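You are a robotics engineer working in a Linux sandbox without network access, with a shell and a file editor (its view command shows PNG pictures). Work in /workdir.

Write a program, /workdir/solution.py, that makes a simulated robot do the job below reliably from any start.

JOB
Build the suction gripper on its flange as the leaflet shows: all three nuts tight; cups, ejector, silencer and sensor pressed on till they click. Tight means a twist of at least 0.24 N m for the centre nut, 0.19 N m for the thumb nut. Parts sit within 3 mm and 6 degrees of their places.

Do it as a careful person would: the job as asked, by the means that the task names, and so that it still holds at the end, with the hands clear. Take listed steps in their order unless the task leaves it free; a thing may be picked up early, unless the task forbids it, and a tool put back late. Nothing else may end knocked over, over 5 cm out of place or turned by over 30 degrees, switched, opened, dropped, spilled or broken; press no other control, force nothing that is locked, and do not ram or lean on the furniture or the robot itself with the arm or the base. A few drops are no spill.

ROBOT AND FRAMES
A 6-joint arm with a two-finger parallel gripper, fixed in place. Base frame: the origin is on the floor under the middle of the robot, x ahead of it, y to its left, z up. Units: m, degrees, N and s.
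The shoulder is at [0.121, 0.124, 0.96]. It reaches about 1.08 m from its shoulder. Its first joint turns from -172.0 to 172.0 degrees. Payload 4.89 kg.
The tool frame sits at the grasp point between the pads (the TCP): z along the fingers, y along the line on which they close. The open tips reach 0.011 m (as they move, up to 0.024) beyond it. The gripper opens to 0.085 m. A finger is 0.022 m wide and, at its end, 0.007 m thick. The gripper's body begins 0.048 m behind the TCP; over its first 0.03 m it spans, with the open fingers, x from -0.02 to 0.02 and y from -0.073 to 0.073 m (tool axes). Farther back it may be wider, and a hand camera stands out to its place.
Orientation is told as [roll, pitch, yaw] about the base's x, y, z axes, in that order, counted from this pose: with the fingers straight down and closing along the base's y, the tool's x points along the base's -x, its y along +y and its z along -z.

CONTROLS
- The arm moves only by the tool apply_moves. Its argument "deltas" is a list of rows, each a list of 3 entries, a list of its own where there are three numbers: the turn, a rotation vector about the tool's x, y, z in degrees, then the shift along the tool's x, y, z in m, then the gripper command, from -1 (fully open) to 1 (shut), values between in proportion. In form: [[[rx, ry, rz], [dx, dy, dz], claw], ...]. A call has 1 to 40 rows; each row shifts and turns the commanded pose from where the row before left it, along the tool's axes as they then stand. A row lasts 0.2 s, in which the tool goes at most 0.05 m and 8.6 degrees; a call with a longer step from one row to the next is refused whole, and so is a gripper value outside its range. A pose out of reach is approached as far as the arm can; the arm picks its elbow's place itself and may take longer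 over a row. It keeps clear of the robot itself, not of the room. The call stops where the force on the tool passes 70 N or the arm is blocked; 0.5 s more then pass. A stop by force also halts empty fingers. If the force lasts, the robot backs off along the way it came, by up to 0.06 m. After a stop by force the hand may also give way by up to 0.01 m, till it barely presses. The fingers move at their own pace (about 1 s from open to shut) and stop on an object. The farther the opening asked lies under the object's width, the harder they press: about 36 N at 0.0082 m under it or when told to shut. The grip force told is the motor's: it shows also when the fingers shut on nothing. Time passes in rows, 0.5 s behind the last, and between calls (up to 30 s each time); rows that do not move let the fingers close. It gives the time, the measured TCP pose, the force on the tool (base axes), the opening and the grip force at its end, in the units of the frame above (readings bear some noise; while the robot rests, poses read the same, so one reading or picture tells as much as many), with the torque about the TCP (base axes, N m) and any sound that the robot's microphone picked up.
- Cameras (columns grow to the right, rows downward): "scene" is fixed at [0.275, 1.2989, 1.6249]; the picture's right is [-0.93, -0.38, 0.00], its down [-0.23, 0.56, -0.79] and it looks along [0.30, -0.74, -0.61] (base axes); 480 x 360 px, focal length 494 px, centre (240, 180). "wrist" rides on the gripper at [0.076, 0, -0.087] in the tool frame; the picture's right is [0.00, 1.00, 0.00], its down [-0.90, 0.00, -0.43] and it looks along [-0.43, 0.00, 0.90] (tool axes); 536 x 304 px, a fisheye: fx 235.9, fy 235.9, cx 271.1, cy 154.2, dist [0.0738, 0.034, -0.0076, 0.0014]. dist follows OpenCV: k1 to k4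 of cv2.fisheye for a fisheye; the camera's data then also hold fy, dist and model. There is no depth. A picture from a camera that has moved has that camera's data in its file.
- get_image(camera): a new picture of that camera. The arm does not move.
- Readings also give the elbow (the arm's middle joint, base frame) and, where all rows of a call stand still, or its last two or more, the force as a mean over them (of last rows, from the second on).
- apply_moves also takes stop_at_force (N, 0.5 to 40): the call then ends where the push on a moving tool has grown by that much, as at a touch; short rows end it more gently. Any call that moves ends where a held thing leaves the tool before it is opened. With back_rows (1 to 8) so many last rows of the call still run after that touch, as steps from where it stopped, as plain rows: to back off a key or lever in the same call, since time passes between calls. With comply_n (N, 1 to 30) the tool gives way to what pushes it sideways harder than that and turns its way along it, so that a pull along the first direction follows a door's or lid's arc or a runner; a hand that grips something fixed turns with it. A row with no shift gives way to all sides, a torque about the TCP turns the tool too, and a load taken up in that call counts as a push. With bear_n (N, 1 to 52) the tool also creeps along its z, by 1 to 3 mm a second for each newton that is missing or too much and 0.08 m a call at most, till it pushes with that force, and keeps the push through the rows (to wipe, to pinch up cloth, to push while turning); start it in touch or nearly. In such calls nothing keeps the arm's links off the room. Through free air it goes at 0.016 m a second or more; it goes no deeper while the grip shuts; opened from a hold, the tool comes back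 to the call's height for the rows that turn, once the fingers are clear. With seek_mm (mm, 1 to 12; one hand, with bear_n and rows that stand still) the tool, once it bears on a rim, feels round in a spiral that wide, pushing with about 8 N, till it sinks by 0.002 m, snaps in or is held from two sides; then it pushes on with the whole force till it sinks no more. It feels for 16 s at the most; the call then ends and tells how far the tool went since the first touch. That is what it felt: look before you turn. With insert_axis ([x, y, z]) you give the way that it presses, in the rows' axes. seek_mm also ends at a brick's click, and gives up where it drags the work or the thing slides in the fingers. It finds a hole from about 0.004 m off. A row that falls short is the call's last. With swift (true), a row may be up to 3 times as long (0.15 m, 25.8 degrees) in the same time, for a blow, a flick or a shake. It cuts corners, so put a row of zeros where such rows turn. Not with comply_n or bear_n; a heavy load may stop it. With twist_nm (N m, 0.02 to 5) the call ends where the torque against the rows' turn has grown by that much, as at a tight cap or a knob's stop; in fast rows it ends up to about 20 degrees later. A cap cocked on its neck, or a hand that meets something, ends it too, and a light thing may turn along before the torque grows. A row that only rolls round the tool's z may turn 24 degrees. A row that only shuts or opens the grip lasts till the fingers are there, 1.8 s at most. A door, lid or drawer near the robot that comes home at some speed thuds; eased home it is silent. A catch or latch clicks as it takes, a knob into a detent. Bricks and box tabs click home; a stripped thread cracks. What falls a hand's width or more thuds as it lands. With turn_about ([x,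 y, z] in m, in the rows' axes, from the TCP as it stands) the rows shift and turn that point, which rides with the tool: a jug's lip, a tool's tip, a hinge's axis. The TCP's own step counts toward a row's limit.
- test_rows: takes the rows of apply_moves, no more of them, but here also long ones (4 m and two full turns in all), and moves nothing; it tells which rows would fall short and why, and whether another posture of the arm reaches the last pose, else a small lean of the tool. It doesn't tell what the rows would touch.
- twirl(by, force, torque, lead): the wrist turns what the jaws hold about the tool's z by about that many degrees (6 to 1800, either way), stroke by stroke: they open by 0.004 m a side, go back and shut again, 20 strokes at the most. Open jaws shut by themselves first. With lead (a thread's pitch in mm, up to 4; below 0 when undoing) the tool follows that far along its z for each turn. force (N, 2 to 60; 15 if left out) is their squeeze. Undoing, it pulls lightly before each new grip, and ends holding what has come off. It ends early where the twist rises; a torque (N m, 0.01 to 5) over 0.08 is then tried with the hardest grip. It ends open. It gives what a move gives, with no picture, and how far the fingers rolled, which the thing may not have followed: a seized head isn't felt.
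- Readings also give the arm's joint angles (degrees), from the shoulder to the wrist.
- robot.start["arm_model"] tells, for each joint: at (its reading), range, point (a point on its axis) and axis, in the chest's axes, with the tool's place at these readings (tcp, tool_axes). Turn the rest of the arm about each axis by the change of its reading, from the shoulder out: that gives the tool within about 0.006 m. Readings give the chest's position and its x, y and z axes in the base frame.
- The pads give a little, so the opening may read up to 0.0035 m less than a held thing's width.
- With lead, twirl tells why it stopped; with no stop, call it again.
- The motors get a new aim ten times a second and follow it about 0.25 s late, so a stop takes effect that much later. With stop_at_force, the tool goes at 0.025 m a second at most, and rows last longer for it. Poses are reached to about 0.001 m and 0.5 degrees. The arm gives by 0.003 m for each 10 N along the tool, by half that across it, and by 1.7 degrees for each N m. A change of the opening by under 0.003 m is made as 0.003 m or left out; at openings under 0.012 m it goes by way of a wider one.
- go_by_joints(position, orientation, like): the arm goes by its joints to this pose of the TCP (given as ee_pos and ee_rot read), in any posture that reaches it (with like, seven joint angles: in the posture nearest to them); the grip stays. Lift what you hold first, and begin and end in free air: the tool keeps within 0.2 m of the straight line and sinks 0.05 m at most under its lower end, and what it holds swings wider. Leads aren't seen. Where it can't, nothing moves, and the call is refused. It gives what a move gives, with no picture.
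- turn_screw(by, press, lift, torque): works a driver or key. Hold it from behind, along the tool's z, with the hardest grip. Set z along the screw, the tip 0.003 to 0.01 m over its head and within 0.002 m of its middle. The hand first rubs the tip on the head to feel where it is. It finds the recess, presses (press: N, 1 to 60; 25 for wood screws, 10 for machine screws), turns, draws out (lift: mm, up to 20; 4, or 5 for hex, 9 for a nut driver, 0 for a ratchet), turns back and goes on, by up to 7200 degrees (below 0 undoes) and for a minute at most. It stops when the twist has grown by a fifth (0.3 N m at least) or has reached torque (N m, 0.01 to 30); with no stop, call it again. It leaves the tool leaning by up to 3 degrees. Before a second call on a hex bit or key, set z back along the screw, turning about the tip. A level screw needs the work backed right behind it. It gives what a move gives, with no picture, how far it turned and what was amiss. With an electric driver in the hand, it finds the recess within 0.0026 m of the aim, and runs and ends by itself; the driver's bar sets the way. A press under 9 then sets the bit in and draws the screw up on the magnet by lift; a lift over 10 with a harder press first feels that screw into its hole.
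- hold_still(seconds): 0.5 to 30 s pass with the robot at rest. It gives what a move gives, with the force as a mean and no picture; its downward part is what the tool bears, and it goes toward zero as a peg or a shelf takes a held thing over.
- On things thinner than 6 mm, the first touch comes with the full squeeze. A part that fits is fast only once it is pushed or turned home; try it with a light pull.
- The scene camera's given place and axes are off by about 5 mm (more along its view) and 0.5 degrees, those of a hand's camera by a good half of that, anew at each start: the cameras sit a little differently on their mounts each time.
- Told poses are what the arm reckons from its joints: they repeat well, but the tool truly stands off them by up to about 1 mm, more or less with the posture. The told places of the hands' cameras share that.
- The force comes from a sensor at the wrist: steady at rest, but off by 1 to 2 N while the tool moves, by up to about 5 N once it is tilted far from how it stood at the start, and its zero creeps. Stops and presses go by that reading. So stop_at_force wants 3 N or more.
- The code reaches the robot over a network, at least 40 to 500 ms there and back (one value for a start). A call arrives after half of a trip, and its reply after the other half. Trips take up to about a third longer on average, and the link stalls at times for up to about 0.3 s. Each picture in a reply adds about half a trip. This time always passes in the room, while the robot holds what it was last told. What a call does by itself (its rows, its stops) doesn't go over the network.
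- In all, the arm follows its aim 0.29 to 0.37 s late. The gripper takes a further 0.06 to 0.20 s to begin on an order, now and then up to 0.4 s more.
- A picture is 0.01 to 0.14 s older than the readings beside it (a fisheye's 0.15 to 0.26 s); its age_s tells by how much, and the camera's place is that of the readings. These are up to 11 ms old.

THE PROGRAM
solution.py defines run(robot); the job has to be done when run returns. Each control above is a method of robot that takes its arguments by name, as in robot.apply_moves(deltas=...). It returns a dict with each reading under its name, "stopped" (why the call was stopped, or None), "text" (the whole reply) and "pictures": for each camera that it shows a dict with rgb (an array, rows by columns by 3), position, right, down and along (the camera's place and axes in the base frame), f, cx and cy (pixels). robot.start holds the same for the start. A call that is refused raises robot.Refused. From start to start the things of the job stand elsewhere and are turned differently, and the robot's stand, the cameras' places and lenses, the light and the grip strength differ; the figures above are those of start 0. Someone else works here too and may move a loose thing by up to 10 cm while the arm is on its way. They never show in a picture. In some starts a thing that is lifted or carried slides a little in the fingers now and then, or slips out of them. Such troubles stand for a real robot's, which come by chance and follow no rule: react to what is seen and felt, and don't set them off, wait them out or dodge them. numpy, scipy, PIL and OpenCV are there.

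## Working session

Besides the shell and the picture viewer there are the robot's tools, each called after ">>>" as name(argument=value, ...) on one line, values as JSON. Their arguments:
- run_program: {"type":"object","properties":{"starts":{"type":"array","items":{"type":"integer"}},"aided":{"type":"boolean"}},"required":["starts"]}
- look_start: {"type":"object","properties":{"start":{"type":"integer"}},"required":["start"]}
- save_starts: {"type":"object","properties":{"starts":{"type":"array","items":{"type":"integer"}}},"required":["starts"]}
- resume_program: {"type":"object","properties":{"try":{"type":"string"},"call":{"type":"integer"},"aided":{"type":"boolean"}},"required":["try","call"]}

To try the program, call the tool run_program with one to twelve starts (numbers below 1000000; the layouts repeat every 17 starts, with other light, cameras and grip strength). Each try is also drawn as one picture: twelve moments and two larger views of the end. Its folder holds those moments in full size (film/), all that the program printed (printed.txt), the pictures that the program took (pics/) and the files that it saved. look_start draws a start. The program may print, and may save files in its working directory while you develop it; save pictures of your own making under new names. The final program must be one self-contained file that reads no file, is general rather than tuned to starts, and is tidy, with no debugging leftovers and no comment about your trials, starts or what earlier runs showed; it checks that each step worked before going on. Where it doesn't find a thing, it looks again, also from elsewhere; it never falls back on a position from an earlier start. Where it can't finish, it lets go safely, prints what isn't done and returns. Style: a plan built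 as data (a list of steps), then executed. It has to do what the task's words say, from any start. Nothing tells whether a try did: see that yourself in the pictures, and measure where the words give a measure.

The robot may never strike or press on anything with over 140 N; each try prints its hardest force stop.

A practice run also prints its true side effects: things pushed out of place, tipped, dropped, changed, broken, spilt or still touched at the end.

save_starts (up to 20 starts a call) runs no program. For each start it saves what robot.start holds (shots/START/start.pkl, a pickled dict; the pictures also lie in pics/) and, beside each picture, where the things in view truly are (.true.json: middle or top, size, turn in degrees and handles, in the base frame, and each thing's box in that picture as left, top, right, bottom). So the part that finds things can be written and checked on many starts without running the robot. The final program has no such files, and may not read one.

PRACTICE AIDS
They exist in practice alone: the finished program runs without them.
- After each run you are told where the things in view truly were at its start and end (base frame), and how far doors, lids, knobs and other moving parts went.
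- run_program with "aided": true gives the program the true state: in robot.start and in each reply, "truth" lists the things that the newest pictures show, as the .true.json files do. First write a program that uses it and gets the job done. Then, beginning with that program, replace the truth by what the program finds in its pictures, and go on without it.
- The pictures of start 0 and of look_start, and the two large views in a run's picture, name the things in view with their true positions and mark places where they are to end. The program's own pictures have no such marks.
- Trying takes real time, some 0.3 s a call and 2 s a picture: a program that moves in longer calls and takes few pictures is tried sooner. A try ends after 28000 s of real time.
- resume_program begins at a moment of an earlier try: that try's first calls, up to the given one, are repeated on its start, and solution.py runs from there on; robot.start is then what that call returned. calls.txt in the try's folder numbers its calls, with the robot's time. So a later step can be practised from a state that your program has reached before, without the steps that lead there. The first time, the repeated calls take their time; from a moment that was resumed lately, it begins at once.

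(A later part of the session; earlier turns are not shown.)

```bash
cd /workdir/runs; for s in 17 21 22 24 25 27 29 32; do echo "== $s"; grep -E "^(lost|TROUBLE|flange|make room|relay)" 009_start$s/log.txt | cut -c1-110 | tr '\n' ';'; echo; done; echo; tail -32 009_start32/log.txt | cut -c1-220
```

```text
== 17
flange [684.45,285.93,740.01] -90.02 mount [1.25,-0.7,-1.81,-0.02,-0.26,-0.11] missing {};make room cross arm 0.81 inf;relay cross arm 0.00 gap 0.12 True;make room cup 0.17 13.00;lost cup [591.99,358.21,740.01] 0.00;make room cup 0.00 15.05;relay cup 0.00 gap -0.01 True;relay cross arm 32.00 gap -0.73 True;relay thumb nut 8.00 gap -0.51 True;relay sleeve 32.00 gap -0.23 True;relay sensor -60.00 gap 1.31 True;
== 21
flange [585.92,385.28,739.61] -89.99 mount [1.39,-0.54,0.8,-0.12,0.11,-0.14] missing {};make room ejector 0.97 15.24;relay ejector 0.00 gap 0.72 True;make room cup 0.33 inf;relay cup 0.00 gap 1.09 True;make room thumb nut 1.13 inf;relay thumb nut 0.00 gap 0.10 True;relay cross arm 40.00 gap -0.24 True;
== 22
flange [473.24,-494.89,739.21] -134.99 mount [4.23,-0.92,5.11,-0.31,-0.11,-0.26] missing {};make room cup 0.00 15.38;relay cup 0.00 gap 0.29 True;make room ejector 0.17 17.02;relay ejector 0.00 gap 0.22 True;make room ejector 0.03 11.09;relay ejector -0.00 gap -0.37 True;lost centre nut [639.25,-263.64,739.21] 0.00;
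== 24
flange [635.99,-164.93,739.01] -89.91 mount [-3.23,0.97,-4.4,0.03,0.1,-0.] missing {};make room cup 0.17 13.13;relay cup 0.00 gap 0.79 True;make room sleeve 0.00 inf;relay sleeve 0.00 gap 0.07 True;make room silencer 0.00 12.70;relay silencer 0.00 gap -0.06 True;make room silencer 0.00 13.00;relay silencer -0.00 gap -0.40 True;make room silencer 0.00 10.50;relay silencer -0.00 gap 0.01 True;make room silencer 0.00 12.96;relay silencer 0.00 gap -0.02 True;make room silencer 0.00 13.00;relay silencer 0.00 gap 0.05 True;make room silencer 0.00 12.96;relay silencer 0.00 gap -0.48 True;make room silencer 0.00 9.09;relay silencer 0.00 gap 0.22 True;
== 25
flange [585.64,234.17,739.91] -90.01 mount [1.24,-1.61,-6.19,0.08,0.09,-0.06] missing {};lost pin [684.53,245.89,739.51] 0.17;lost pin [429.27,107.26,739.51] 0.15;lost pin [430.01,107.1,739.51] 0.19;lost pin [429.93,107.24,739.51] 0.21;lost pin [429.98,107.27,739.51] 0.16;
== 27
flange [634.81,335.59,739.71] -90.03 mount [-0.4,-1.74,-4.67,-0.12,-0.08,-0.43] missing {};make room cross arm 0.20 inf;relay cross arm 0.00 gap -0.08 True;make room cup 0.00 12.62;relay cup 0.00 gap 0.09 True;make room sleeve 0.00 inf;relay sleeve 0.00 gap -0.03 True;make room sensor 0.00 inf;relay sensor 0.00 gap 0.37 True;make room ejector 1.61 inf;relay ejector 0.00 gap 1.12 True;relay sleeve 16.00 gap 0.48 True;
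== 29
flange [635.92,285.04,739.81] -89.99 mount [-0.97,-0.52,-6.51,-0.09,-0.05,-0.06] missing {};make room ejector 14.07 inf;relay ejector 0.00 gap 0.08 True;make room thumb nut 0.00 inf;relay thumb nut 0.00 gap -0.50 True;make room sleeve 0.00 inf;relay sleeve 0.00 gap 0.07 True;lost sleeve [896.,538.27,739.81] 0.00;relay sleeve 16.00 gap -0.12 True;relay silencer 24.00 gap -0.43 True;
== 32
flange [635.45,285.31,740.21] -90.05 mount [-1.6,2.15,-4.67,-0.05,0.43,0.21] missing {};make room ejector 0.53 19.15;relay ejector 0.00 gap 0.22 True;make room thumb nut 0.67 26.74;relay thumb nut 0.00 gap 0.10 True;make room sleeve 0.40 inf;relay sleeve 0.00 gap -0.43 True;relay cross arm 16.00 gap -0.28 True;relay sensor 24.00 gap -0.09 True;lost silencer [823.82,70.78,740.21] 0.00;

  press gap -0.70 xy [-0.26,-1.38] F [-3.7,-2.,28.6] w 28.40 {"joints allow a turn about the tool's z of": [170.0, -180.0]} 1067.60
  done cup [0.88,0.1,0.] -0.00 sup 0.85 0.93 t 1073.20
sight cup [902.76,-7.33,740.21] -180.00 by [0.03,0.68,0.] 0.81
take cup lean 0 cost 0.00 off [-0.31,0.33,1.19] w 24.40 F [1.4,1.8,1.1] 36.30
  load gripped [-2.22,0.72,0.96] 1.99 sup 0.40 0.60 w 24.40
  load over [0.2,1.2,-0.97] -0.47 sup 0.44 0.64 w 28.40
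  down gap 8.00 xy [0.96,-0.7] F [1.8,-0.2,0.7] w 28.40 {"joints allow a turn about the tool's z of": [170.0, -180.0]} 1090.00
  seek gap 1.00 xy [0.68,-1.27] F [1.9,1.4,3.1] w 28.40 {'stopped': 'stopped in row 3: it sank and bears again, or is held from two sides; the commanded pose is now the measured one', "joints allow a turn about the tool'
  press gap -0.69 xy [0.72,-1.7] F [-7.1,-2.,29.7] w 28.40 {"joints allow a turn about the tool's z of": [170.0, -180.0], 'heard': 'snap'} 1096.50
  done cup [0.75,-0.13,0.] -0.00 sup 0.82 0.92 t 1102.00
sight sensor [883.02,89.81,740.21] -179.99 by [-1.01,0.09,0.] 0.40
take sensor lean 24 cost 14.06 off [0.19,-0.61,0.03] w 16.00 F [0.4,0.9,0.5] 35.50
  load gripped [-0.08,-0.18,0.07] 0.98 sup 0.15 0.17 w 16.00
  load relay [-0.65,0.6,0.47] 0.20 sup 0.20 0.25 w 16.00
relay sensor 24.00 gap -0.09 True
sight sensor [654.2,-24.38,740.21] 161.71 by [-0.54,-0.1,0.] 0.46
take sensor lean 0 cost 0.00 off [-0.04,0.23,-0.33] w 16.00 F [1.3,1.,0.6] 35.40
  load gripped [-1.,0.27,0.61] -0.20 sup 0.08 0.11 w 16.00
  load over [-1.09,0.38,0.82] -0.05 sup 0.03 0.04 w 16.00
  down gap 1.30 xy [-0.6,-1.19] F [1.9,0.9,0.6] w 16.00 {"joints allow a turn about the tool's z of": [150.0, -190.0]} 1145.60
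  press gap -8.10 xy [0.78,-1.78] F [-1.8,-4.9,24.7] w 16.00 {"joints allow a turn about the tool's z of": [150.0, -190.0], 'heard': 'snap'} 1147.90
  done sensor [1.12,-0.36,0.] -0.00 sup 0.76 0.47 t 1153.40
sight ejector [655.3,76.,740.29] -13.34 by [0.31,0.69,0.] 0.81
take ejector lean 0 cost 0.09 off [0.17,0.03,0.24] w 28.00 F [2.1,1.8,0.9] 35.80
  load gripped [0.2,0.72,-0.36] -1.32 sup 0.50 0.61 w 28.00
  load over [0.3,0.03,-1.12] -1.78 sup 0.51 0.49 w 28.00
  down gap 9.48 xy [-0.2,-0.65] F [2.4,1.5,0.3] w 28.00 {"joints allow a turn about the tool's z of": [250.0, -90.0]} 1174.60
  seek gap 1.58 xy [0.08,-1.6] F [1.3,2.,0.4] w 28.00 {'stopped': 'stopped in row 3: it sank and bears again, or is held from two sides; the commanded pose is now the measured one', "joints allow a turn about the tool's 
  press gap -0.12 xy [0.38,-1.3] F [-3.7,2.6,28.] w 28.00 {"joints allow a turn about the tool's z of": [250.0, -90.0], 'heard': 'snap'} 1183.70
  done ejector [1.14,0.42,0.] -0.34 sup 0.88 0.45 t 1189.20
lost silencer [823.82,70.78,740.21] 0.00
sight silencer [821.78,-20.18,749.91] 87.47 by [0.23,-0.07,0.] 0.59
```

```bash
cd /workdir; ls; ls dev; wc -l dev/p*.py; cat dev/p1_shapes.py dev/p2_vision.py
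```

```text
dev
pics
runs
shots
solution.py
start0
tmp
c7.npy
collect.py
dbg.py
m1.py
m2.py
m3.py
m4.py
meas.py
mk.sh
p1_shapes.py
p2_vision.py
p3_find.py
p4_hand.py
p5_room.py
p6_job.py
p9_dev.py
sol.py
t1.py
t2.py
t3.py
t4.py
t5.py
t6.py
t7.py
t8.py
t9.py
v1.py
v2.py
v3.py
v4.py
  390 dev/p1_shapes.py
  309 dev/p2_vision.py
  179 dev/p3_find.py
   98 dev/p4_hand.py
  189 dev/p5_room.py
  396 dev/p6_job.py
   11 dev/p9_dev.py
 1572 total
"""Builds the suction gripper on its flange, step by step as the leaflet shows.

Lengths are in millimetres, angles in degrees and forces in newtons; they are
converted where the robot is spoken to. Places are in the robot's base frame.
"""
from collections import Counter
from dataclasses import dataclass, field, replace
from functools import cached_property, lru_cache
from itertools import product

import cv2
import numpy as np
from scipy import ndimage
from scipy.optimize import least_squares
from scipy.spatial import KDTree
from scipy.spatial.distance import cdist
from scipy.spatial.transform import Rotation

X, Y, Z = np.eye(3)
FINGERS_DOWN = np.diag([-1.0, 1.0, -1.0])


class Trouble(Exception):
    """An attempt went wrong; the step may be tried again."""


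class GiveUp(Exception):
    """The job cannot be finished."""


# ---------------------------------------------------------------- geometry

def turn(axis, degrees=1.0):
    return Rotation.from_rotvec(np.asarray(axis, float) * degrees, degrees=True).as_matrix()


def unit(v):
    return v / np.maximum(np.linalg.norm(v, axis=-1, keepdims=True), 1e-9)


def bearing(v):
    return float(np.degrees(np.arctan2(v[1], v[0])))


def wrap(degrees, period=360.0):
    return (degrees + period / 2) % period - period / 2


def apart(a, b):
    """Distance seen from above."""
    return np.linalg.norm((np.asarray(a) - b)[..., :2], axis=-1)


def spread(low, high, step, least=1):
    """Evenly spaced values strictly between two ends."""
    n = max(least, round((high - low) / step))
    return low + (np.arange(n) + 0.5) * (high - low) / n


def spokes(radius, step, least):
    a = spread(0, 2 * np.pi, step / max(radius, 0.1), least)
    return np.stack([np.cos(a), np.sin(a), 0 * a], 1)


def circle(centre, radius):
    out = spokes(radius, 2.5, 14)
    return centre + radius * out, np.cross(Z, out)


def segment(a, b):
    length = np.linalg.norm(b - a)
    s = spread(0.6, length - 0.6, 2.5 + length / 50)
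    return a + np.outer(s, unit(b - a)), np.tile(unit(b - a), (len(s), 1))


def joined(pieces):
    return tuple(np.concatenate(column) for column in zip(*pieces))


# ------------------------------------------------------------------ shapes

class Round:
    """An upright cylinder or cone."""

    def __init__(self, paint, z0, z1, r0, r1=None, x=0.0, y=0.0):
        self.paint, self.z0, self.z1, self.r0 = paint, z0, z1, r0
        self.r1 = r0 if r1 is None else r1
        self.axis = np.array([x, y, 0.0])
        self.hull = np.concatenate([circle(self.axis + z * Z, self.radius(z))[0] for z in (z0, z1)])

    def radius(self, z):
        return self.r0 + (self.r1 - self.r0) * (z - self.z0) / (self.z1 - self.z0)

    def depth(self, p):
        z = p[..., 2]
        return np.minimum(np.minimum(z - self.z0, self.z1 - z), self.radius(z) - apart(p, self.axis))

    def blocks(self, starts, ways):
        """Which of these rays pass through the solid."""
        middle = self.axis + (self.z0 + self.z1) / 2 * Z
        half = np.hypot(max(self.r0, self.r1), (self.z1 - self.z0) / 2)
        first = np.maximum(((middle - starts) * ways).sum(1) - half, 0)
        steps = first[:, None] + np.r_[0, np.arange(0.7, 2 * half, 1.2)]
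        return (self.depth(starts[:, None] + steps[..., None] * ways[:, None]) > 0.03).any(1)

    def edges(self, eye):
        low, high = self.axis + self.z0 * Z, self.axis + self.z1 * Z
        out = [circle(low, self.r0), circle(high, self.r1)]
        ratio = self.radius(eye[2]) / apart(eye, self.axis)
        if abs(ratio) < 1:
            for side in (-1, 1):
                way = turn(Z, bearing(eye - self.axis) + side * np.degrees(np.arccos(ratio))) @ X
                out.append(segment(low + self.r0 * way, high + self.r1 * way))
        return out

    def skin(self, step):
        out = []
        slope = (self.r1 - self.r0) / (self.z1 - self.z0)
        for z in spread(self.z0, self.z1, step):
            way = spokes(self.radius(z), step, 8)
            out.append((self.axis + z * Z + self.radius(z) * way, unit(way - slope * Z)))
        for z, full, up in ((self.z0, self.r0, -Z), (self.z1, self.r1, Z)):
            for r in spread(0, full, step):
                way = spokes(r, step, 3)
                out.append((self.axis + z * Z + r * way, np.tile(up, (len(way), 1))))
        return joined(out)


class Block:
    """A box along the axes of its part."""

    def __init__(self, paint, xs, ys, zs):
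        self.paint = paint
        self.low, self.high = np.sort(np.array([xs, ys, zs], float), axis=1).T

    @cached_property
    def hull(self):
        return joined(self.edges(None))[0]

    def depth(self, p):
        return np.minimum(p - self.low, self.high - p).min(-1)

    def blocks(self, starts, ways):
        """Which of these rays pass through the solid."""
        ends = (np.array([self.low + 0.03, self.high - 0.03])[:, None] - starts) / (ways + 1e-12)
        return ends.max(0).min(1) > np.maximum(ends.min(0).max(1), 0)

    def distance(self, p):
        beyond = np.maximum(self.low - p, p - self.high)
        return np.linalg.norm(np.maximum(beyond, 0), axis=-1) + np.minimum(beyond.max(-1), 0)

    def edges(self, eye):
        out = []
        for ends in product((False, True), repeat=3):
            corner = np.where(ends, self.high, self.low)
            for k in np.flatnonzero(~np.array(ends)):
                out.append(segment(corner, np.where(np.arange(3) == k, self.high, corner)))
        return out

    def skin(self, step):
        out = []
        for k, (level, sign) in product(range(3), ((self.low, -1), (self.high, 1))):
            ticks = [[level[k]] if j == k else spread(self.low[j], self.high[j], step) for j in range(3)]
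            points = np.array(list(product(*ticks)))
            out.append((points, np.tile(sign * np.eye(3)[k], (len(points), 1))))
        return joined(out)


class Shape:
    """Solids, and holes (x, y, z, radius) in their faces; the origin is the middle of the foot."""

    def __init__(self, solids, holes=(), step=3.0):
        self.solids, self.holes = solids, holes
        skins = [solid.skin(step) for solid in solids]
        points, normals = joined(skins)
        paints = np.concatenate([[s.paint] * len(p) for s, (p, _) in zip(solids, skins)])
        bare = self.depth(points + 0.5 * normals) < 0
        for x, y, z, r in holes:
            bare &= np.linalg.norm(points - (x, y, z), axis=1) > r + 1
        self.points, self.normals, self.paints = points[bare], normals[bare], paints[bare]
        self.hull = np.concatenate([solid.hull for solid in solids])
        self.round = all(isinstance(solid, Round) for solid in solids)
        self.height = self.hull[:, 2].max()
        self.middle = (self.points.min(0) + self.points.max(0)) / 2
        self.radius = np.linalg.norm(self.points - self.middle, axis=1).max() + step / 2

    def depth(self, p):
        return np.max([solid.depth(p) for solid in self.solids], axis=0)

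    def edges(self, eye):
        lines = [line for solid in self.solids for line in solid.edges(eye)]
        return joined(lines + [circle(np.array(hole[:3], float), hole[3]) for hole in self.holes])


SIDES = (-1, 1)
PIN_X, SOCKET_X, GROOVE_X, POST_Y = 22.0, 60.0, 105.0, 50.0
BLOCK_TOP, STUD_TOP = 44.0, 74.0
BEAM_THICK, GROOVE_FLOOR, BEAM_STUD_TOP, NIPPLE_TOP = 16.0, 11.0, 34.0, 26.0
ARM_THICK, POST_TOP = 12.0, 45.0

SHAPES = {
    "flange": Shape(
        [Block("grey", (-55, 55), (-55, 55), (0, 14)),
         Block("grey", (-33.8, 33.8), (-25.4, 25.4), (14, BLOCK_TOP)),
         Round("steel", BLOCK_TOP, STUD_TOP, 3.8)],
        [(42 * i, 42 * j, 14, 4.3) for i, j in product(SIDES, SIDES)]
        + [(PIN_X * i, 0, BLOCK_TOP, 4.4) for i in SIDES], step=4.0),
    "nest": Shape(
        [Block("grey", *[(55.5 * i, 70 * i), (25 * j, 70 * j)][::order], (0, 10))
         for i, j, order in product(SIDES, SIDES, SIDES)], step=4.0),
    "leaflet": Shape([Block("grey", (-212, 212), (0, 2), (0, 303))], step=10.0),
    "pin": Shape([Round("steel", 0.4, 27.5, 3.75)], step=2.0),
    "beam": Shape(
        [Block("orange", (-93.3, 93.3), (-18, 18), (0, BEAM_THICK))]
        + [Block("orange", (93.3 * i, 116.7 * i), (-18, 18), (0, GROOVE_FLOOR)) for i in SIDES]
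        + [Block("orange", (116.7 * i, 125 * i), (-18, 18), (0, BEAM_THICK)) for i in SIDES]
        + [Round("steel", GROOVE_FLOOR, BEAM_STUD_TOP - 0.5, 2.9, x=GROOVE_X * i) for i in SIDES]
        + [Round("brass", BEAM_THICK, NIPPLE_TOP - 0.5, 4.0, x=SOCKET_X)],
        [(0, 0, BEAM_THICK, 4.55), (-SOCKET_X, 0, BEAM_THICK, 5.2)]
        + [(PIN_X * i, 0, BEAM_THICK, 4.25) for i in SIDES], step=4.0),
    "centre nut": Shape([Round("black", 0, 7, 9), Round("black", 7, 22, 18.1)], [(0, 0, 22, 4.35)]),
    "cross arm": Shape(
        [Block("metal", (-11, 11), (-61.5, 61.5), (0, ARM_THICK))]
        + [Round("brass", ARM_THICK, POST_TOP - 0.5, 3.4, y=POST_Y * i) for i in SIDES],
        [(0, 0, ARM_THICK, 3.65)]),
    "thumb nut": Shape([Round("metal", 0, 4, 7), Round("metal", 4, 16, 12.5)], [(0, 0, 16, 3.2)]),
    "sleeve": Shape([Round("metal", 0, 23.6, 8)], [(0, 0, 23.6, 3.65), (0, 0, 0, 3.65)]),
    "cup": Shape([Round("blue", 0, 11.5, 9.3), Round("blue", 11.5, 16.5, 9.3, 11.8),
                  Round("blue", 18, 25, 9, 14.85)]),
    "sensor": Shape([Round("steel", 0, 12, 4.9), Round("steel", 12, 38, 7.9), Round("yellow", 38, 49.7, 7.9)]),
    "ejector": Shape([Block("green", (-16, 16), (-13.8, 13.8), (0, 25.7)), Round("brass", 25.7, 34, 8.8)],
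                     [(0, 0, 34, 5.1)]),
    "silencer": Shape([Round("brown", 0, 7, 4.4), Round("brown", 7, 24.6, 9, 6.8)]),
}


@dataclass(eq=False)
class Thing:
    """A shape at a place."""
    kind: str
    origin: np.ndarray
    axes: np.ndarray = field(default_factory=lambda: np.eye(3))

    @property
    def shape(self):
        return SHAPES[self.kind]

    @property
    def middle(self):
        return self.world(self.shape.middle)

    @property
    def yaw(self):
        return bearing(self.axes[:, 0])

    @property
    def upright(self):
        return self.axes[2, 2] > 0.9

    @property
    def points(self):
        return self.world(self.shape.points)

    def world(self, p):
        return np.asarray(p, float) @ self.axes.T + self.origin

    def local(self, p):
        return (p - self.origin) @ self.axes

    def moved(self, shift, spin=(0, 0, 0), pivot=None):
        rotation = turn(spin)
        pivot = self.middle if pivot is None else pivot
        return replace(self, origin=pivot + rotation @ (self.origin - pivot) + shift, axes=rotation @ self.axes)

    def seen_from(self, frame):
        return replace(self, origin=frame.local(self.origin), axes=frame.axes.T @ self.axes)

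    def carried_by(self, frame):
        return replace(self, origin=frame.world(self.origin), axes=frame.axes @ self.axes)

    def hides(self, points, eye):
        """Which of the points lie in or behind this thing, seen from the eye."""
        rays = unit(eye - points)
        along = ((self.middle - points) * rays).sum(1)
        aside = np.linalg.norm(points + along[:, None] * rays - self.middle, axis=1)
        near = (aside < self.shape.radius) & (along > -self.shape.radius)
        hidden = np.zeros(len(points), bool)
        if near.any():
            starts, ways = self.local(points[near] + 0.5 * rays[near]), rays[near] @ self.axes
            hidden[near] = np.any([solid.blocks(starts, ways) for solid in self.shape.solids], axis=0)
        return hidden


# -------------------------------------------------------------- the gripper

FULL_OPENING = 85.0
CAMERA_AT = np.array([76.0, 0.0, -87.0])


def tip_reach(opening):
    """How far the finger tips stand beyond the TCP; they swing on a parallel linkage."""
    return float(np.sqrt(57.1 ** 2 - (opening / 2 - 4.9) ** 2) - 32.8)


@lru_cache
def finger_blocks(opening):
    """Both fingers with their links, in the tool frame."""
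    half, tip = opening / 2, tip_reach(opening)
    pieces = ((11, 7, 0), (11, 12, 8), (20, 17, 32), (14, 33, 39), (20, max(31, 58 - half), 62))
    return [Block("black", (-x, x), (side * half, side * (half + out)), (-70, tip - back))
            for side, (x, out, back) in product(SIDES, pieces)]


PALM = Block("black", (-20, 20), (-25, 25), (-100, -49))
HAND_BLOCKS = [Block("black", (-20, 20), (-64, 64), (-100, -48)),
               Block("black", (-57, 40), (-45, 45), (-290, -70)),
               Block("black", (40, 104), (-18, 18), (-125, -76))]


@dataclass(frozen=True, eq=False)
class Pose:
    """The TCP's place, the way the camera faces (yaw) and how far the fingers lean that way."""
    at: np.ndarray
    yaw: float
    lean: float = 0.0

    @cached_property
    def axes(self):
        return turn(Z, self.yaw) @ turn(Y, -self.lean) @ FINGERS_DOWN

    @staticmethod
    def of(at, axes, near_yaw=0.0):
        yaw = near_yaw + wrap(bearing(axes[:, 1]) - 90 - near_yaw)
        return Pose(at, yaw, bearing((-axes[2, 2], axes[:, 2] @ turn(Z, yaw) @ X)))

    def shifted(self, by):
        return replace(self, at=self.at + by)

    def world(self, p):
        return np.asarray(p, float) @ self.axes.T + self.at

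    def local(self, p):
        return (p - self.at) @ self.axes


class Reach:
    """Closed-form kinematics of the arm, with the link lengths read from its model."""

    def __init__(self, start):
        model = start["arm_model"]
        points = 1e3 * (np.array(model["point"]) + start["chest position"])
        side = np.array(model["axis"][1])
        flat = points - np.outer((points - points[0]) @ side, side)
        self.base = points[0]
        self.offsets = (points - points[0]) @ side
        self.upper, self.fore = (np.linalg.norm(flat[a] - flat[b]) for a, b in ((3, 1), (4, 3)))
        to_tcp = 1e3 * (np.array(model["tcp"]) - model["point"][5])
        self.wrist, self.hand = abs(to_tcp @ model["axis"][5]), abs(to_tcp @ model["axis"][6])

    def posture(self, pose, spare=12.0):
        """The last joint's angle and the corners of the arm from the elbow on; None out of reach."""
        tool = pose.axes
        top = pose.at - self.hand * tool[:, 2]
        radius = apart(top, self.base)
        if radius < self.offsets[6] + 90:
            return None
        first = bearing(top - self.base) - np.degrees(np.arcsin(self.offsets[6] / radius))
        ahead, side, _ = turn(Z, first).T
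        outward = unit(np.cross(tool[:, 2], side))
        knuckle = top - self.wrist * outward
        r, h = (knuckle - self.base) @ ahead, knuckle[2] - self.base[2]
< truncated lines 418-445 >
...lues = cv2.remap(image, padded, None, cv2.INTER_LINEAR, borderMode=cv2.BORDER_REPLICATE)
    return values.reshape((-1,) + image.shape[2:])[:len(flat)].reshape(uv.shape[:-1] + image.shape[2:])


def ramp(value, low, high):
    return np.clip((value - low) / (high - low), 0, 1)


# Per paint: log red/green and log blue/green against the bench, the tolerance, and the range of log brightness.
PAINTS = {"orange": (0.82, -0.52, 0.35, -2.0, 1.0), "blue": (-0.44, 0.54, 0.35, -2.0, 1.0),
          "green": (-0.47, -0.22, 0.25, -2.0, 1.0), "brown": (0.29, -0.47, 0.22, -1.4, 0.0),
          "yellow": (0.26, -0.9, 0.45, -0.5, 1.0), "brass": (0.2, -0.3, 1.2, -2.0, 1.0),
          "black": (0.07, 0.07, 0.17, -3.0, -0.45), "grey": (0.11, 0.11, 0.12, -2.0, 1.0),
          "metal": (0.11, 0.05, 0.12, -0.8, 1.0), "steel": (0.04, 0.04, 0.2, -1.1, 1.0)}


class View:
    """A picture with its camera. Colours are told against the bench's green, which cancels light and cast."""

    def __init__(self, picture, mount=None, tool=None, opening=None):
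        self.picture = picture
        self.mount = np.zeros(6) if mount is None else mount
        self.told_eye = 1e3 * np.array(picture["position"], float)
        self.told_axes = Rotation.from_matrix(
            np.array([picture["right"], picture["down"], picture["along"]], float).T).as_matrix()
        self.tool, self.opening, self.painted = tool, opening, {}
        rgb = cv2.GaussianBlur(np.asarray(picture["rgb"], np.float32), (0, 0), 0.7)
        logs = np.log(rgb + 6)
        colour = np.dstack([logs[..., 0] - logs[..., 1], logs[..., 2] - logs[..., 1], logs[..., 1]])
        bench = self.bench_colour(colour)
        self.colour = colour - bench
        self.foreign = self.unlike_bench()
        opponent = np.array([[0.4, 0.45, 0.15], [1.1, -1.1, 0], [0, -0.9, 0.9]], np.float32)
        self.signal = rgb @ opponent.T / np.exp(bench[2])
        gx, gy = (cv2.Sobel(self.signal, -1, *order, scale=0.125) for order in ((1, 0), (0, 1)))
        self.grain = np.dstack([(gx * gx).sum(2), (gx * gy).sum(2), (gy * gy).sum(2)])
        self.open = np.zeros(rgb.shape[:2], np.float32)
        self.open[3:-3, 3:-3] = 1
        if tool is not None:
            self.mask_hand(opening)

    @staticmethod
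    def bench_colour(colour):
        red, blue, level = colour.reshape(-1, 3).T
        greenish = (red > -0.3) & (red < -0.035) & (blue > -0.3) & (blue < -0.02) & (level > 4.3)
        if greenish.sum() < 500:
            return np.array([-0.13, -0.11, 5.2], np.float32)
        counts, reds, blues = np.histogram2d(red[greenish], blue[greenish], 30, [[-0.3, 0], [-0.3, 0]])
        i, j = np.unravel_index(ndimage.gaussian_filter(counts, 1).argmax(), counts.shape)
        greenish &= np.hypot(red - reds[i] - 0.005, blue - blues[j] - 0.005) < 0.04
        return np.median(colour.reshape(-1, 3)[greenish], axis=0)

    def unlike_bench(self):
        """From 0 to 1 per pixel. Polished steel mirrors the bench's green and shows by its darkness alone."""
        tinted, level = ramp(np.hypot(*self.colour[..., :2].T).T, 0.04, 0.08), self.colour[..., 2]
        foreign = tinted
        for _ in range(2):
            total, weight = (cv2.GaussianBlur(image * (1.001 - foreign), (0, 0), 9) for image in (level, 1))
            foreign = np.maximum(tinted, ramp(abs(level - total / weight), 0.12, 0.25))
        return foreign

    def paint(self, name):
        """From 0 to 1 per pixel: how much it looks like that paint."""
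        if name not in self.painted:
            red, blue, tolerance, darkest, brightest = PAINTS[name]
            level = self.colour[..., 2]
            off = np.hypot(self.colour[..., 0] - red, self.colour[..., 1] - blue)
            self.painted[name] = (ramp(off, 1.2 * tolerance, 0.7 * tolerance) * self.foreign
                                  * ramp(np.minimum(level - darkest, brightest - level), -0.1, 0.1))
        return self.painted[name]

    def covered(self, things, margin=3):
        """1 in the pixels that these things take up."""
        mask = np.zeros_like(self.open)
        for thing in things:
            for solid in thing.shape.solids:
                points = thing.world(solid.hull)
                points = points[(points - self.eye) @ self.told_axes[:, 2] > 1]
                if len(points):
                    cv2.fillConvexPoly(mask, cv2.convexHull(self.project(points).round().astype(np.int32)), 1)
        return cv2.dilate(mask, np.ones((2 * margin + 1,) * 2, np.uint8))

    def mask_hand(self, opening):
        for block in finger_blocks(opening) + [PALM]:
            outline = self.project(self.tool.world(block.hull))
            cv2.fillConvexPoly(self.open, cv2.convexHull(outline.round().astype(np.int32)), 0)
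        self.open = cv2.erode(self.open, np.ones((3, 3), np.uint8))
        rows, columns = np.indices(self.open.shape)
        self.open[np.hypot(columns - self.picture["cx"], rows - self.picture["cy"]) > 1.14 * self.picture["f"]] = 0

    def camera(self, mount=None):
        mount = self.mount if mount is None else mount
        return self.told_eye + self.told_axes @ mount[:3], self.told_axes @ turn(mount[3:])

    @property
    def eye(self):
        return self.camera()[0]

    def project(self, points, mount=None):
        eye, axes = self.camera(mount)
        q, lens = (points - eye) @ axes, self.picture
        if lens.get("model") == "fisheye":
            off = np.hypot(q[..., 0], q[..., 1]) + 1e-9
            angle = np.arctan2(off, q[..., 2])
            scale = angle * np.polyval([*lens["dist"][::-1], 1], angle ** 2) / off
        else:
            scale = 1 / np.maximum(q[..., 2], 1e-3)
        return q[..., :2] * scale[..., None] * (lens["f"], lens.get("fy", lens["f"])) + (lens["cx"], lens["cy"])

    def shows(self, uv):
        return sample(self.open, uv) > 0.99

    def unhidden(self, points, things):
        seen = self.shows(self.project(points))
        for thing in things:
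            if seen.any():
                seen[seen] = ~thing.hides(points[seen], self.eye)
        return seen

    def outline(self, thing, others=()):
        """The thing's edges that can be seen: points in space and their normals in the picture."""
        points, tangents = thing.shape.edges(thing.local(self.eye))
        points, tangents = thing.world(points), tangents @ thing.axes.T
        seen = self.unhidden(points, [thing, *others])
        points, tangents = points[seen], tangents[seen]
        foreshortened = np.linalg.norm(np.cross(tangents, unit(points - self.eye)), axis=1)
        keep = np.diff(np.floor(np.cumsum(np.minimum(1.3 * foreshortened, 1))), prepend=0) > 0
        along = unit(self.project(points[keep] + 0.2 * tangents[keep]) - self.project(points[keep]))
        return points[keep], along[:, ::-1] * (1, -1)

    def edge_strength(self, uv, normals):
        """From 0 to 1: how plainly an edge with that normal passes there."""
        xx, xy, yy = np.moveaxis(sample(self.grain, uv), -1, 0)
        across = np.maximum(xx * normals[..., 0] ** 2 + 2 * xy * normals.prod(-1) + yy * normals[..., 1] ** 2, 0)
        lead = np.maximum(np.sqrt(across) - np.sqrt(np.maximum(xx + yy - across, 0)), 0)
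        return lead / (lead + 0.03)

    def nearest_edges(self, uv, normals, reach):
        """Where the picture's edges cross the normals, and how much each crossing counts."""
        offsets = np.arange(-reach - 1, reach + 1.01, 0.25)
        rays = uv[:, None] + offsets[:, None] * normals[:, None]
        along = 0.8 * normals[:, None, ::-1] * (1, -1)
        profile = sum(sample(self.signal, rays + k * along) for k in (-1, 0, 1)) / 3
        slope = ndimage.gaussian_filter1d(np.linalg.norm(profile[:, 4:] - profile[:, :-4], axis=-1), 1.5, axis=1)
        offsets, inner = offsets[3:-3], slope[:, 1:-1]
        peaks = (inner >= slope[:, :-2]) & (inner > slope[:, 2:])
        merit = peaks * np.sqrt(inner) * np.exp(-0.5 * (offsets / reach) ** 2)
        rows, best = np.arange(len(uv)), merit.argmax(1)
        before, peak, after = (slope[rows, best + k] for k in range(3))
        fine = np.clip(0.5 * (before - after) / np.minimum(before - 2 * peak + after, -1e-9), -1, 1)
        weights = peaks[rows, best] * ramp(peak, 0.015, 0.09)
        return uv + (offsets[best] + 0.25 * fine)[:, None] * normals, weights


# ------------------------------------------------------------------ fitting

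def slides(*ways):
    """Freedoms of a fit: (shift, spin, how far it may be off)."""
    return [(way, np.zeros(3), doubt) for way, doubt in ways]


def spins(*ways):
    return [(np.zeros(3), way, doubt) for way, doubt in ways]


ON_BENCH = slides((X, 10), (Y, 10)) + spins((Z, 10))
MOUNT_DOUBT = np.array([3, 3, 5, 0.3, 0.3, 0.3])


def align(thing, views, others, span, step, yaws=(0,)):
    """The best of all shifts and turns on a grid, by the edges that the views show."""
    ticks = np.arange(-span, span + 0.01, step)
    shifts = np.array(list(product(ticks, ticks, [0.0])))
    best, best_score = thing, -1.0
    for yaw in yaws:
        turned = thing.moved(0, yaw * Z)
        total, count = 0.0, 10
        for view in views:
            points, normals = view.outline(turned, others)
            keep = slice(None, None, 1 + len(points) // 200)
            if len(points):
                total += view.edge_strength(view.project(points[keep] + shifts[:, None]), normals[keep]).sum(1)
                count += len(points[keep])
        if np.max(total) / count > best_score:
            best, best_score = turned.moved(shifts[np.argmax(total)]), np.max(total) / count
    return best


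def refine(thing, views, others, freedoms, reaches=(3, 2, 1.5, 1.5), mount=None, pivot=None):
    """Least-squares fit of the thing's edges to the views; a given camera mount is fitted too, in place."""
    shifts, turns, doubts = (np.array(column, float) for column in zip(*freedoms))
    n = len(freedoms)
    start, state = thing, np.zeros(n) if mount is None else np.r_[np.zeros(n), mount]
    doubts = doubts if mount is None else np.r_[doubts, MOUNT_DOUBT]

    def placed(x):
        return start.moved(x[:n] @ shifts, x[:n] @ turns, pivot)

    for reach in reaches:
        thing, matches = placed(state), []
        for view in views:
            points, normals = view.outline(thing, others)
            if len(points):
                matches.append((view, thing.local(points), normals,
                                *view.nearest_edges(view.project(points), normals, reach)))
        if not matches:
            break

        def misfit(x):
            at = placed(x)
            return np.concatenate([((view.project(at.world(points), None if mount is None else x[n:]) - found)
                                    * normals).sum(1) for view, points, normals, found, _ in matches])

        errors, trust = misfit(state), np.concatenate([match[4] for match in matches])
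        slopes = np.stack([(misfit(state + 0.01 * e) - errors) / 0.01 for e in np.eye(len(state))], 1)
        change = np.zeros(len(state))
        for _ in range(4):
            weights = trust / (1 + ((errors + slopes @ change) / (0.3 * reach)) ** 2)
            change = -np.linalg.solve(slopes.T * weights @ slopes + np.diag(doubts ** -2.0),
                                      slopes.T @ (weights * errors) + state / doubts ** 2)
        state = state + change
        if mount is not None:
            mount[:] = state[n:]
    return placed(state)


def edge_support(thing, views, others=()):
    """The share of the thing's edges that the views show right where they should be."""
    hits, count = 0.0, 5
    for view in views:
        points, normals = view.outline(thing, others)
        if len(points):
            uv = view.project(points)
            slack = max(1.0, 0.9 * view.picture["f"] / np.linalg.norm(thing.middle - view.eye))
            found, weights = view.nearest_edges(uv, normals, 2 * slack)
            hits += (np.sqrt(weights) * ramp(np.linalg.norm(found - uv, axis=1) / slack, 1.4, 0.6)).sum()
            count += len(points)
    return hits / count


def paint_support(thing, views, others=()):
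    """The share of the thing's visible skin that has the right colour."""
    hits, count = 0.0, 3
    keep = slice(None, None, 1 + len(thing.shape.points) // 300)
    normals, paints = thing.shape.normals[keep] @ thing.axes.T, thing.shape.paints[keep]
    points = thing.points[keep] + 0.3 * normals
    for view in views:
        seen = (unit(view.eye - points) * normals).sum(1) > 0.3
        seen[seen] = view.unhidden(points[seen], [thing, *others])
        for name in set(paints[seen]):
            hits += sample(view.paint(name), view.project(points[seen & (paints == name)])).sum()
        count += seen.sum()
    return hits / count


def support(thing, views, others=()):
    return edge_support(thing, views, others) * paint_support(thing, views, others)


def calibrate(flange, views, mount):
    """Fits the flange to each view alone, then finds the camera mount (in place) that makes them agree."""
    alone = [refine(align(flange, [view], [], 16, 1, (-2, 0, 2)), [view], [], ON_BENCH + slides((Z, 8)),
                    (4, 3, 3, 2, 1.5)) for view in views]
    seen = [view.project(fit.points[::40]) for view, fit in zip(views, alone)]

    def placed(x):
        return flange.moved(x[0] * X + x[1] * Y, x[2] * Z)

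    def misfit(x):
        return np.concatenate([(view.project(placed(x).points[::40], x[3:]) - uv).ravel()
                               for view, uv in zip(views, seen)] + [x[3:] / MOUNT_DOUBT])

    best = least_squares(misfit, np.r_[0, 0, 0, mount], loss="soft_l1").x
    mount[:] = best[3:]
    return refine(placed(best), views, [], ON_BENCH, (3, 2, 2, 1.5, 1.5), mount=mount)


def ground_grid(centre, axes, half_x, half_y, step):
    xs, ys = np.meshgrid(np.arange(-half_x, half_x + 1, step), np.arange(-half_y, half_y + 1, step), indexing="ij")
    return centre + np.stack([xs, ys, 0 * xs], -1) @ axes.T


def flange_guesses(view, grid, step):
    """Places on the grid that look like a dark grey square amid bare bench, best first."""
    uv = view.project(grid)
    red, blue, level = np.moveaxis(sample(view.colour, uv), -1, 0)
    seen = view.shows(uv)
    grey = seen & (abs(red - 0.14) < 0.09) & (abs(blue - 0.13) < 0.09) & (level < 0.1) & (level > -1.6)
    bench = seen & (np.hypot(red, blue) < 0.06)
    orange = seen & (red > 0.6) & (blue < -0.2)

    def share(mask, size):
        return ndimage.uniform_filter(mask.astype(np.float32), round(size / step) | 1, mode="constant")

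    def ring(mask):
        return share(mask, 300) * 300 ** 2 - share(mask, 200) * 200 ** 2

    score = share(share(grey, 100), 30) * (ring(bench) / np.maximum(ring(seen), 2e4)) ** 0.5
    score *= 1 + ramp(share(orange, 560) * 560 ** 2, 1000, 5000)
    peaks = (score == ndimage.maximum_filter(score, round(160 / step))) & (score > 0.25)
    return grid[peaks][np.argsort(-score[peaks])]
```

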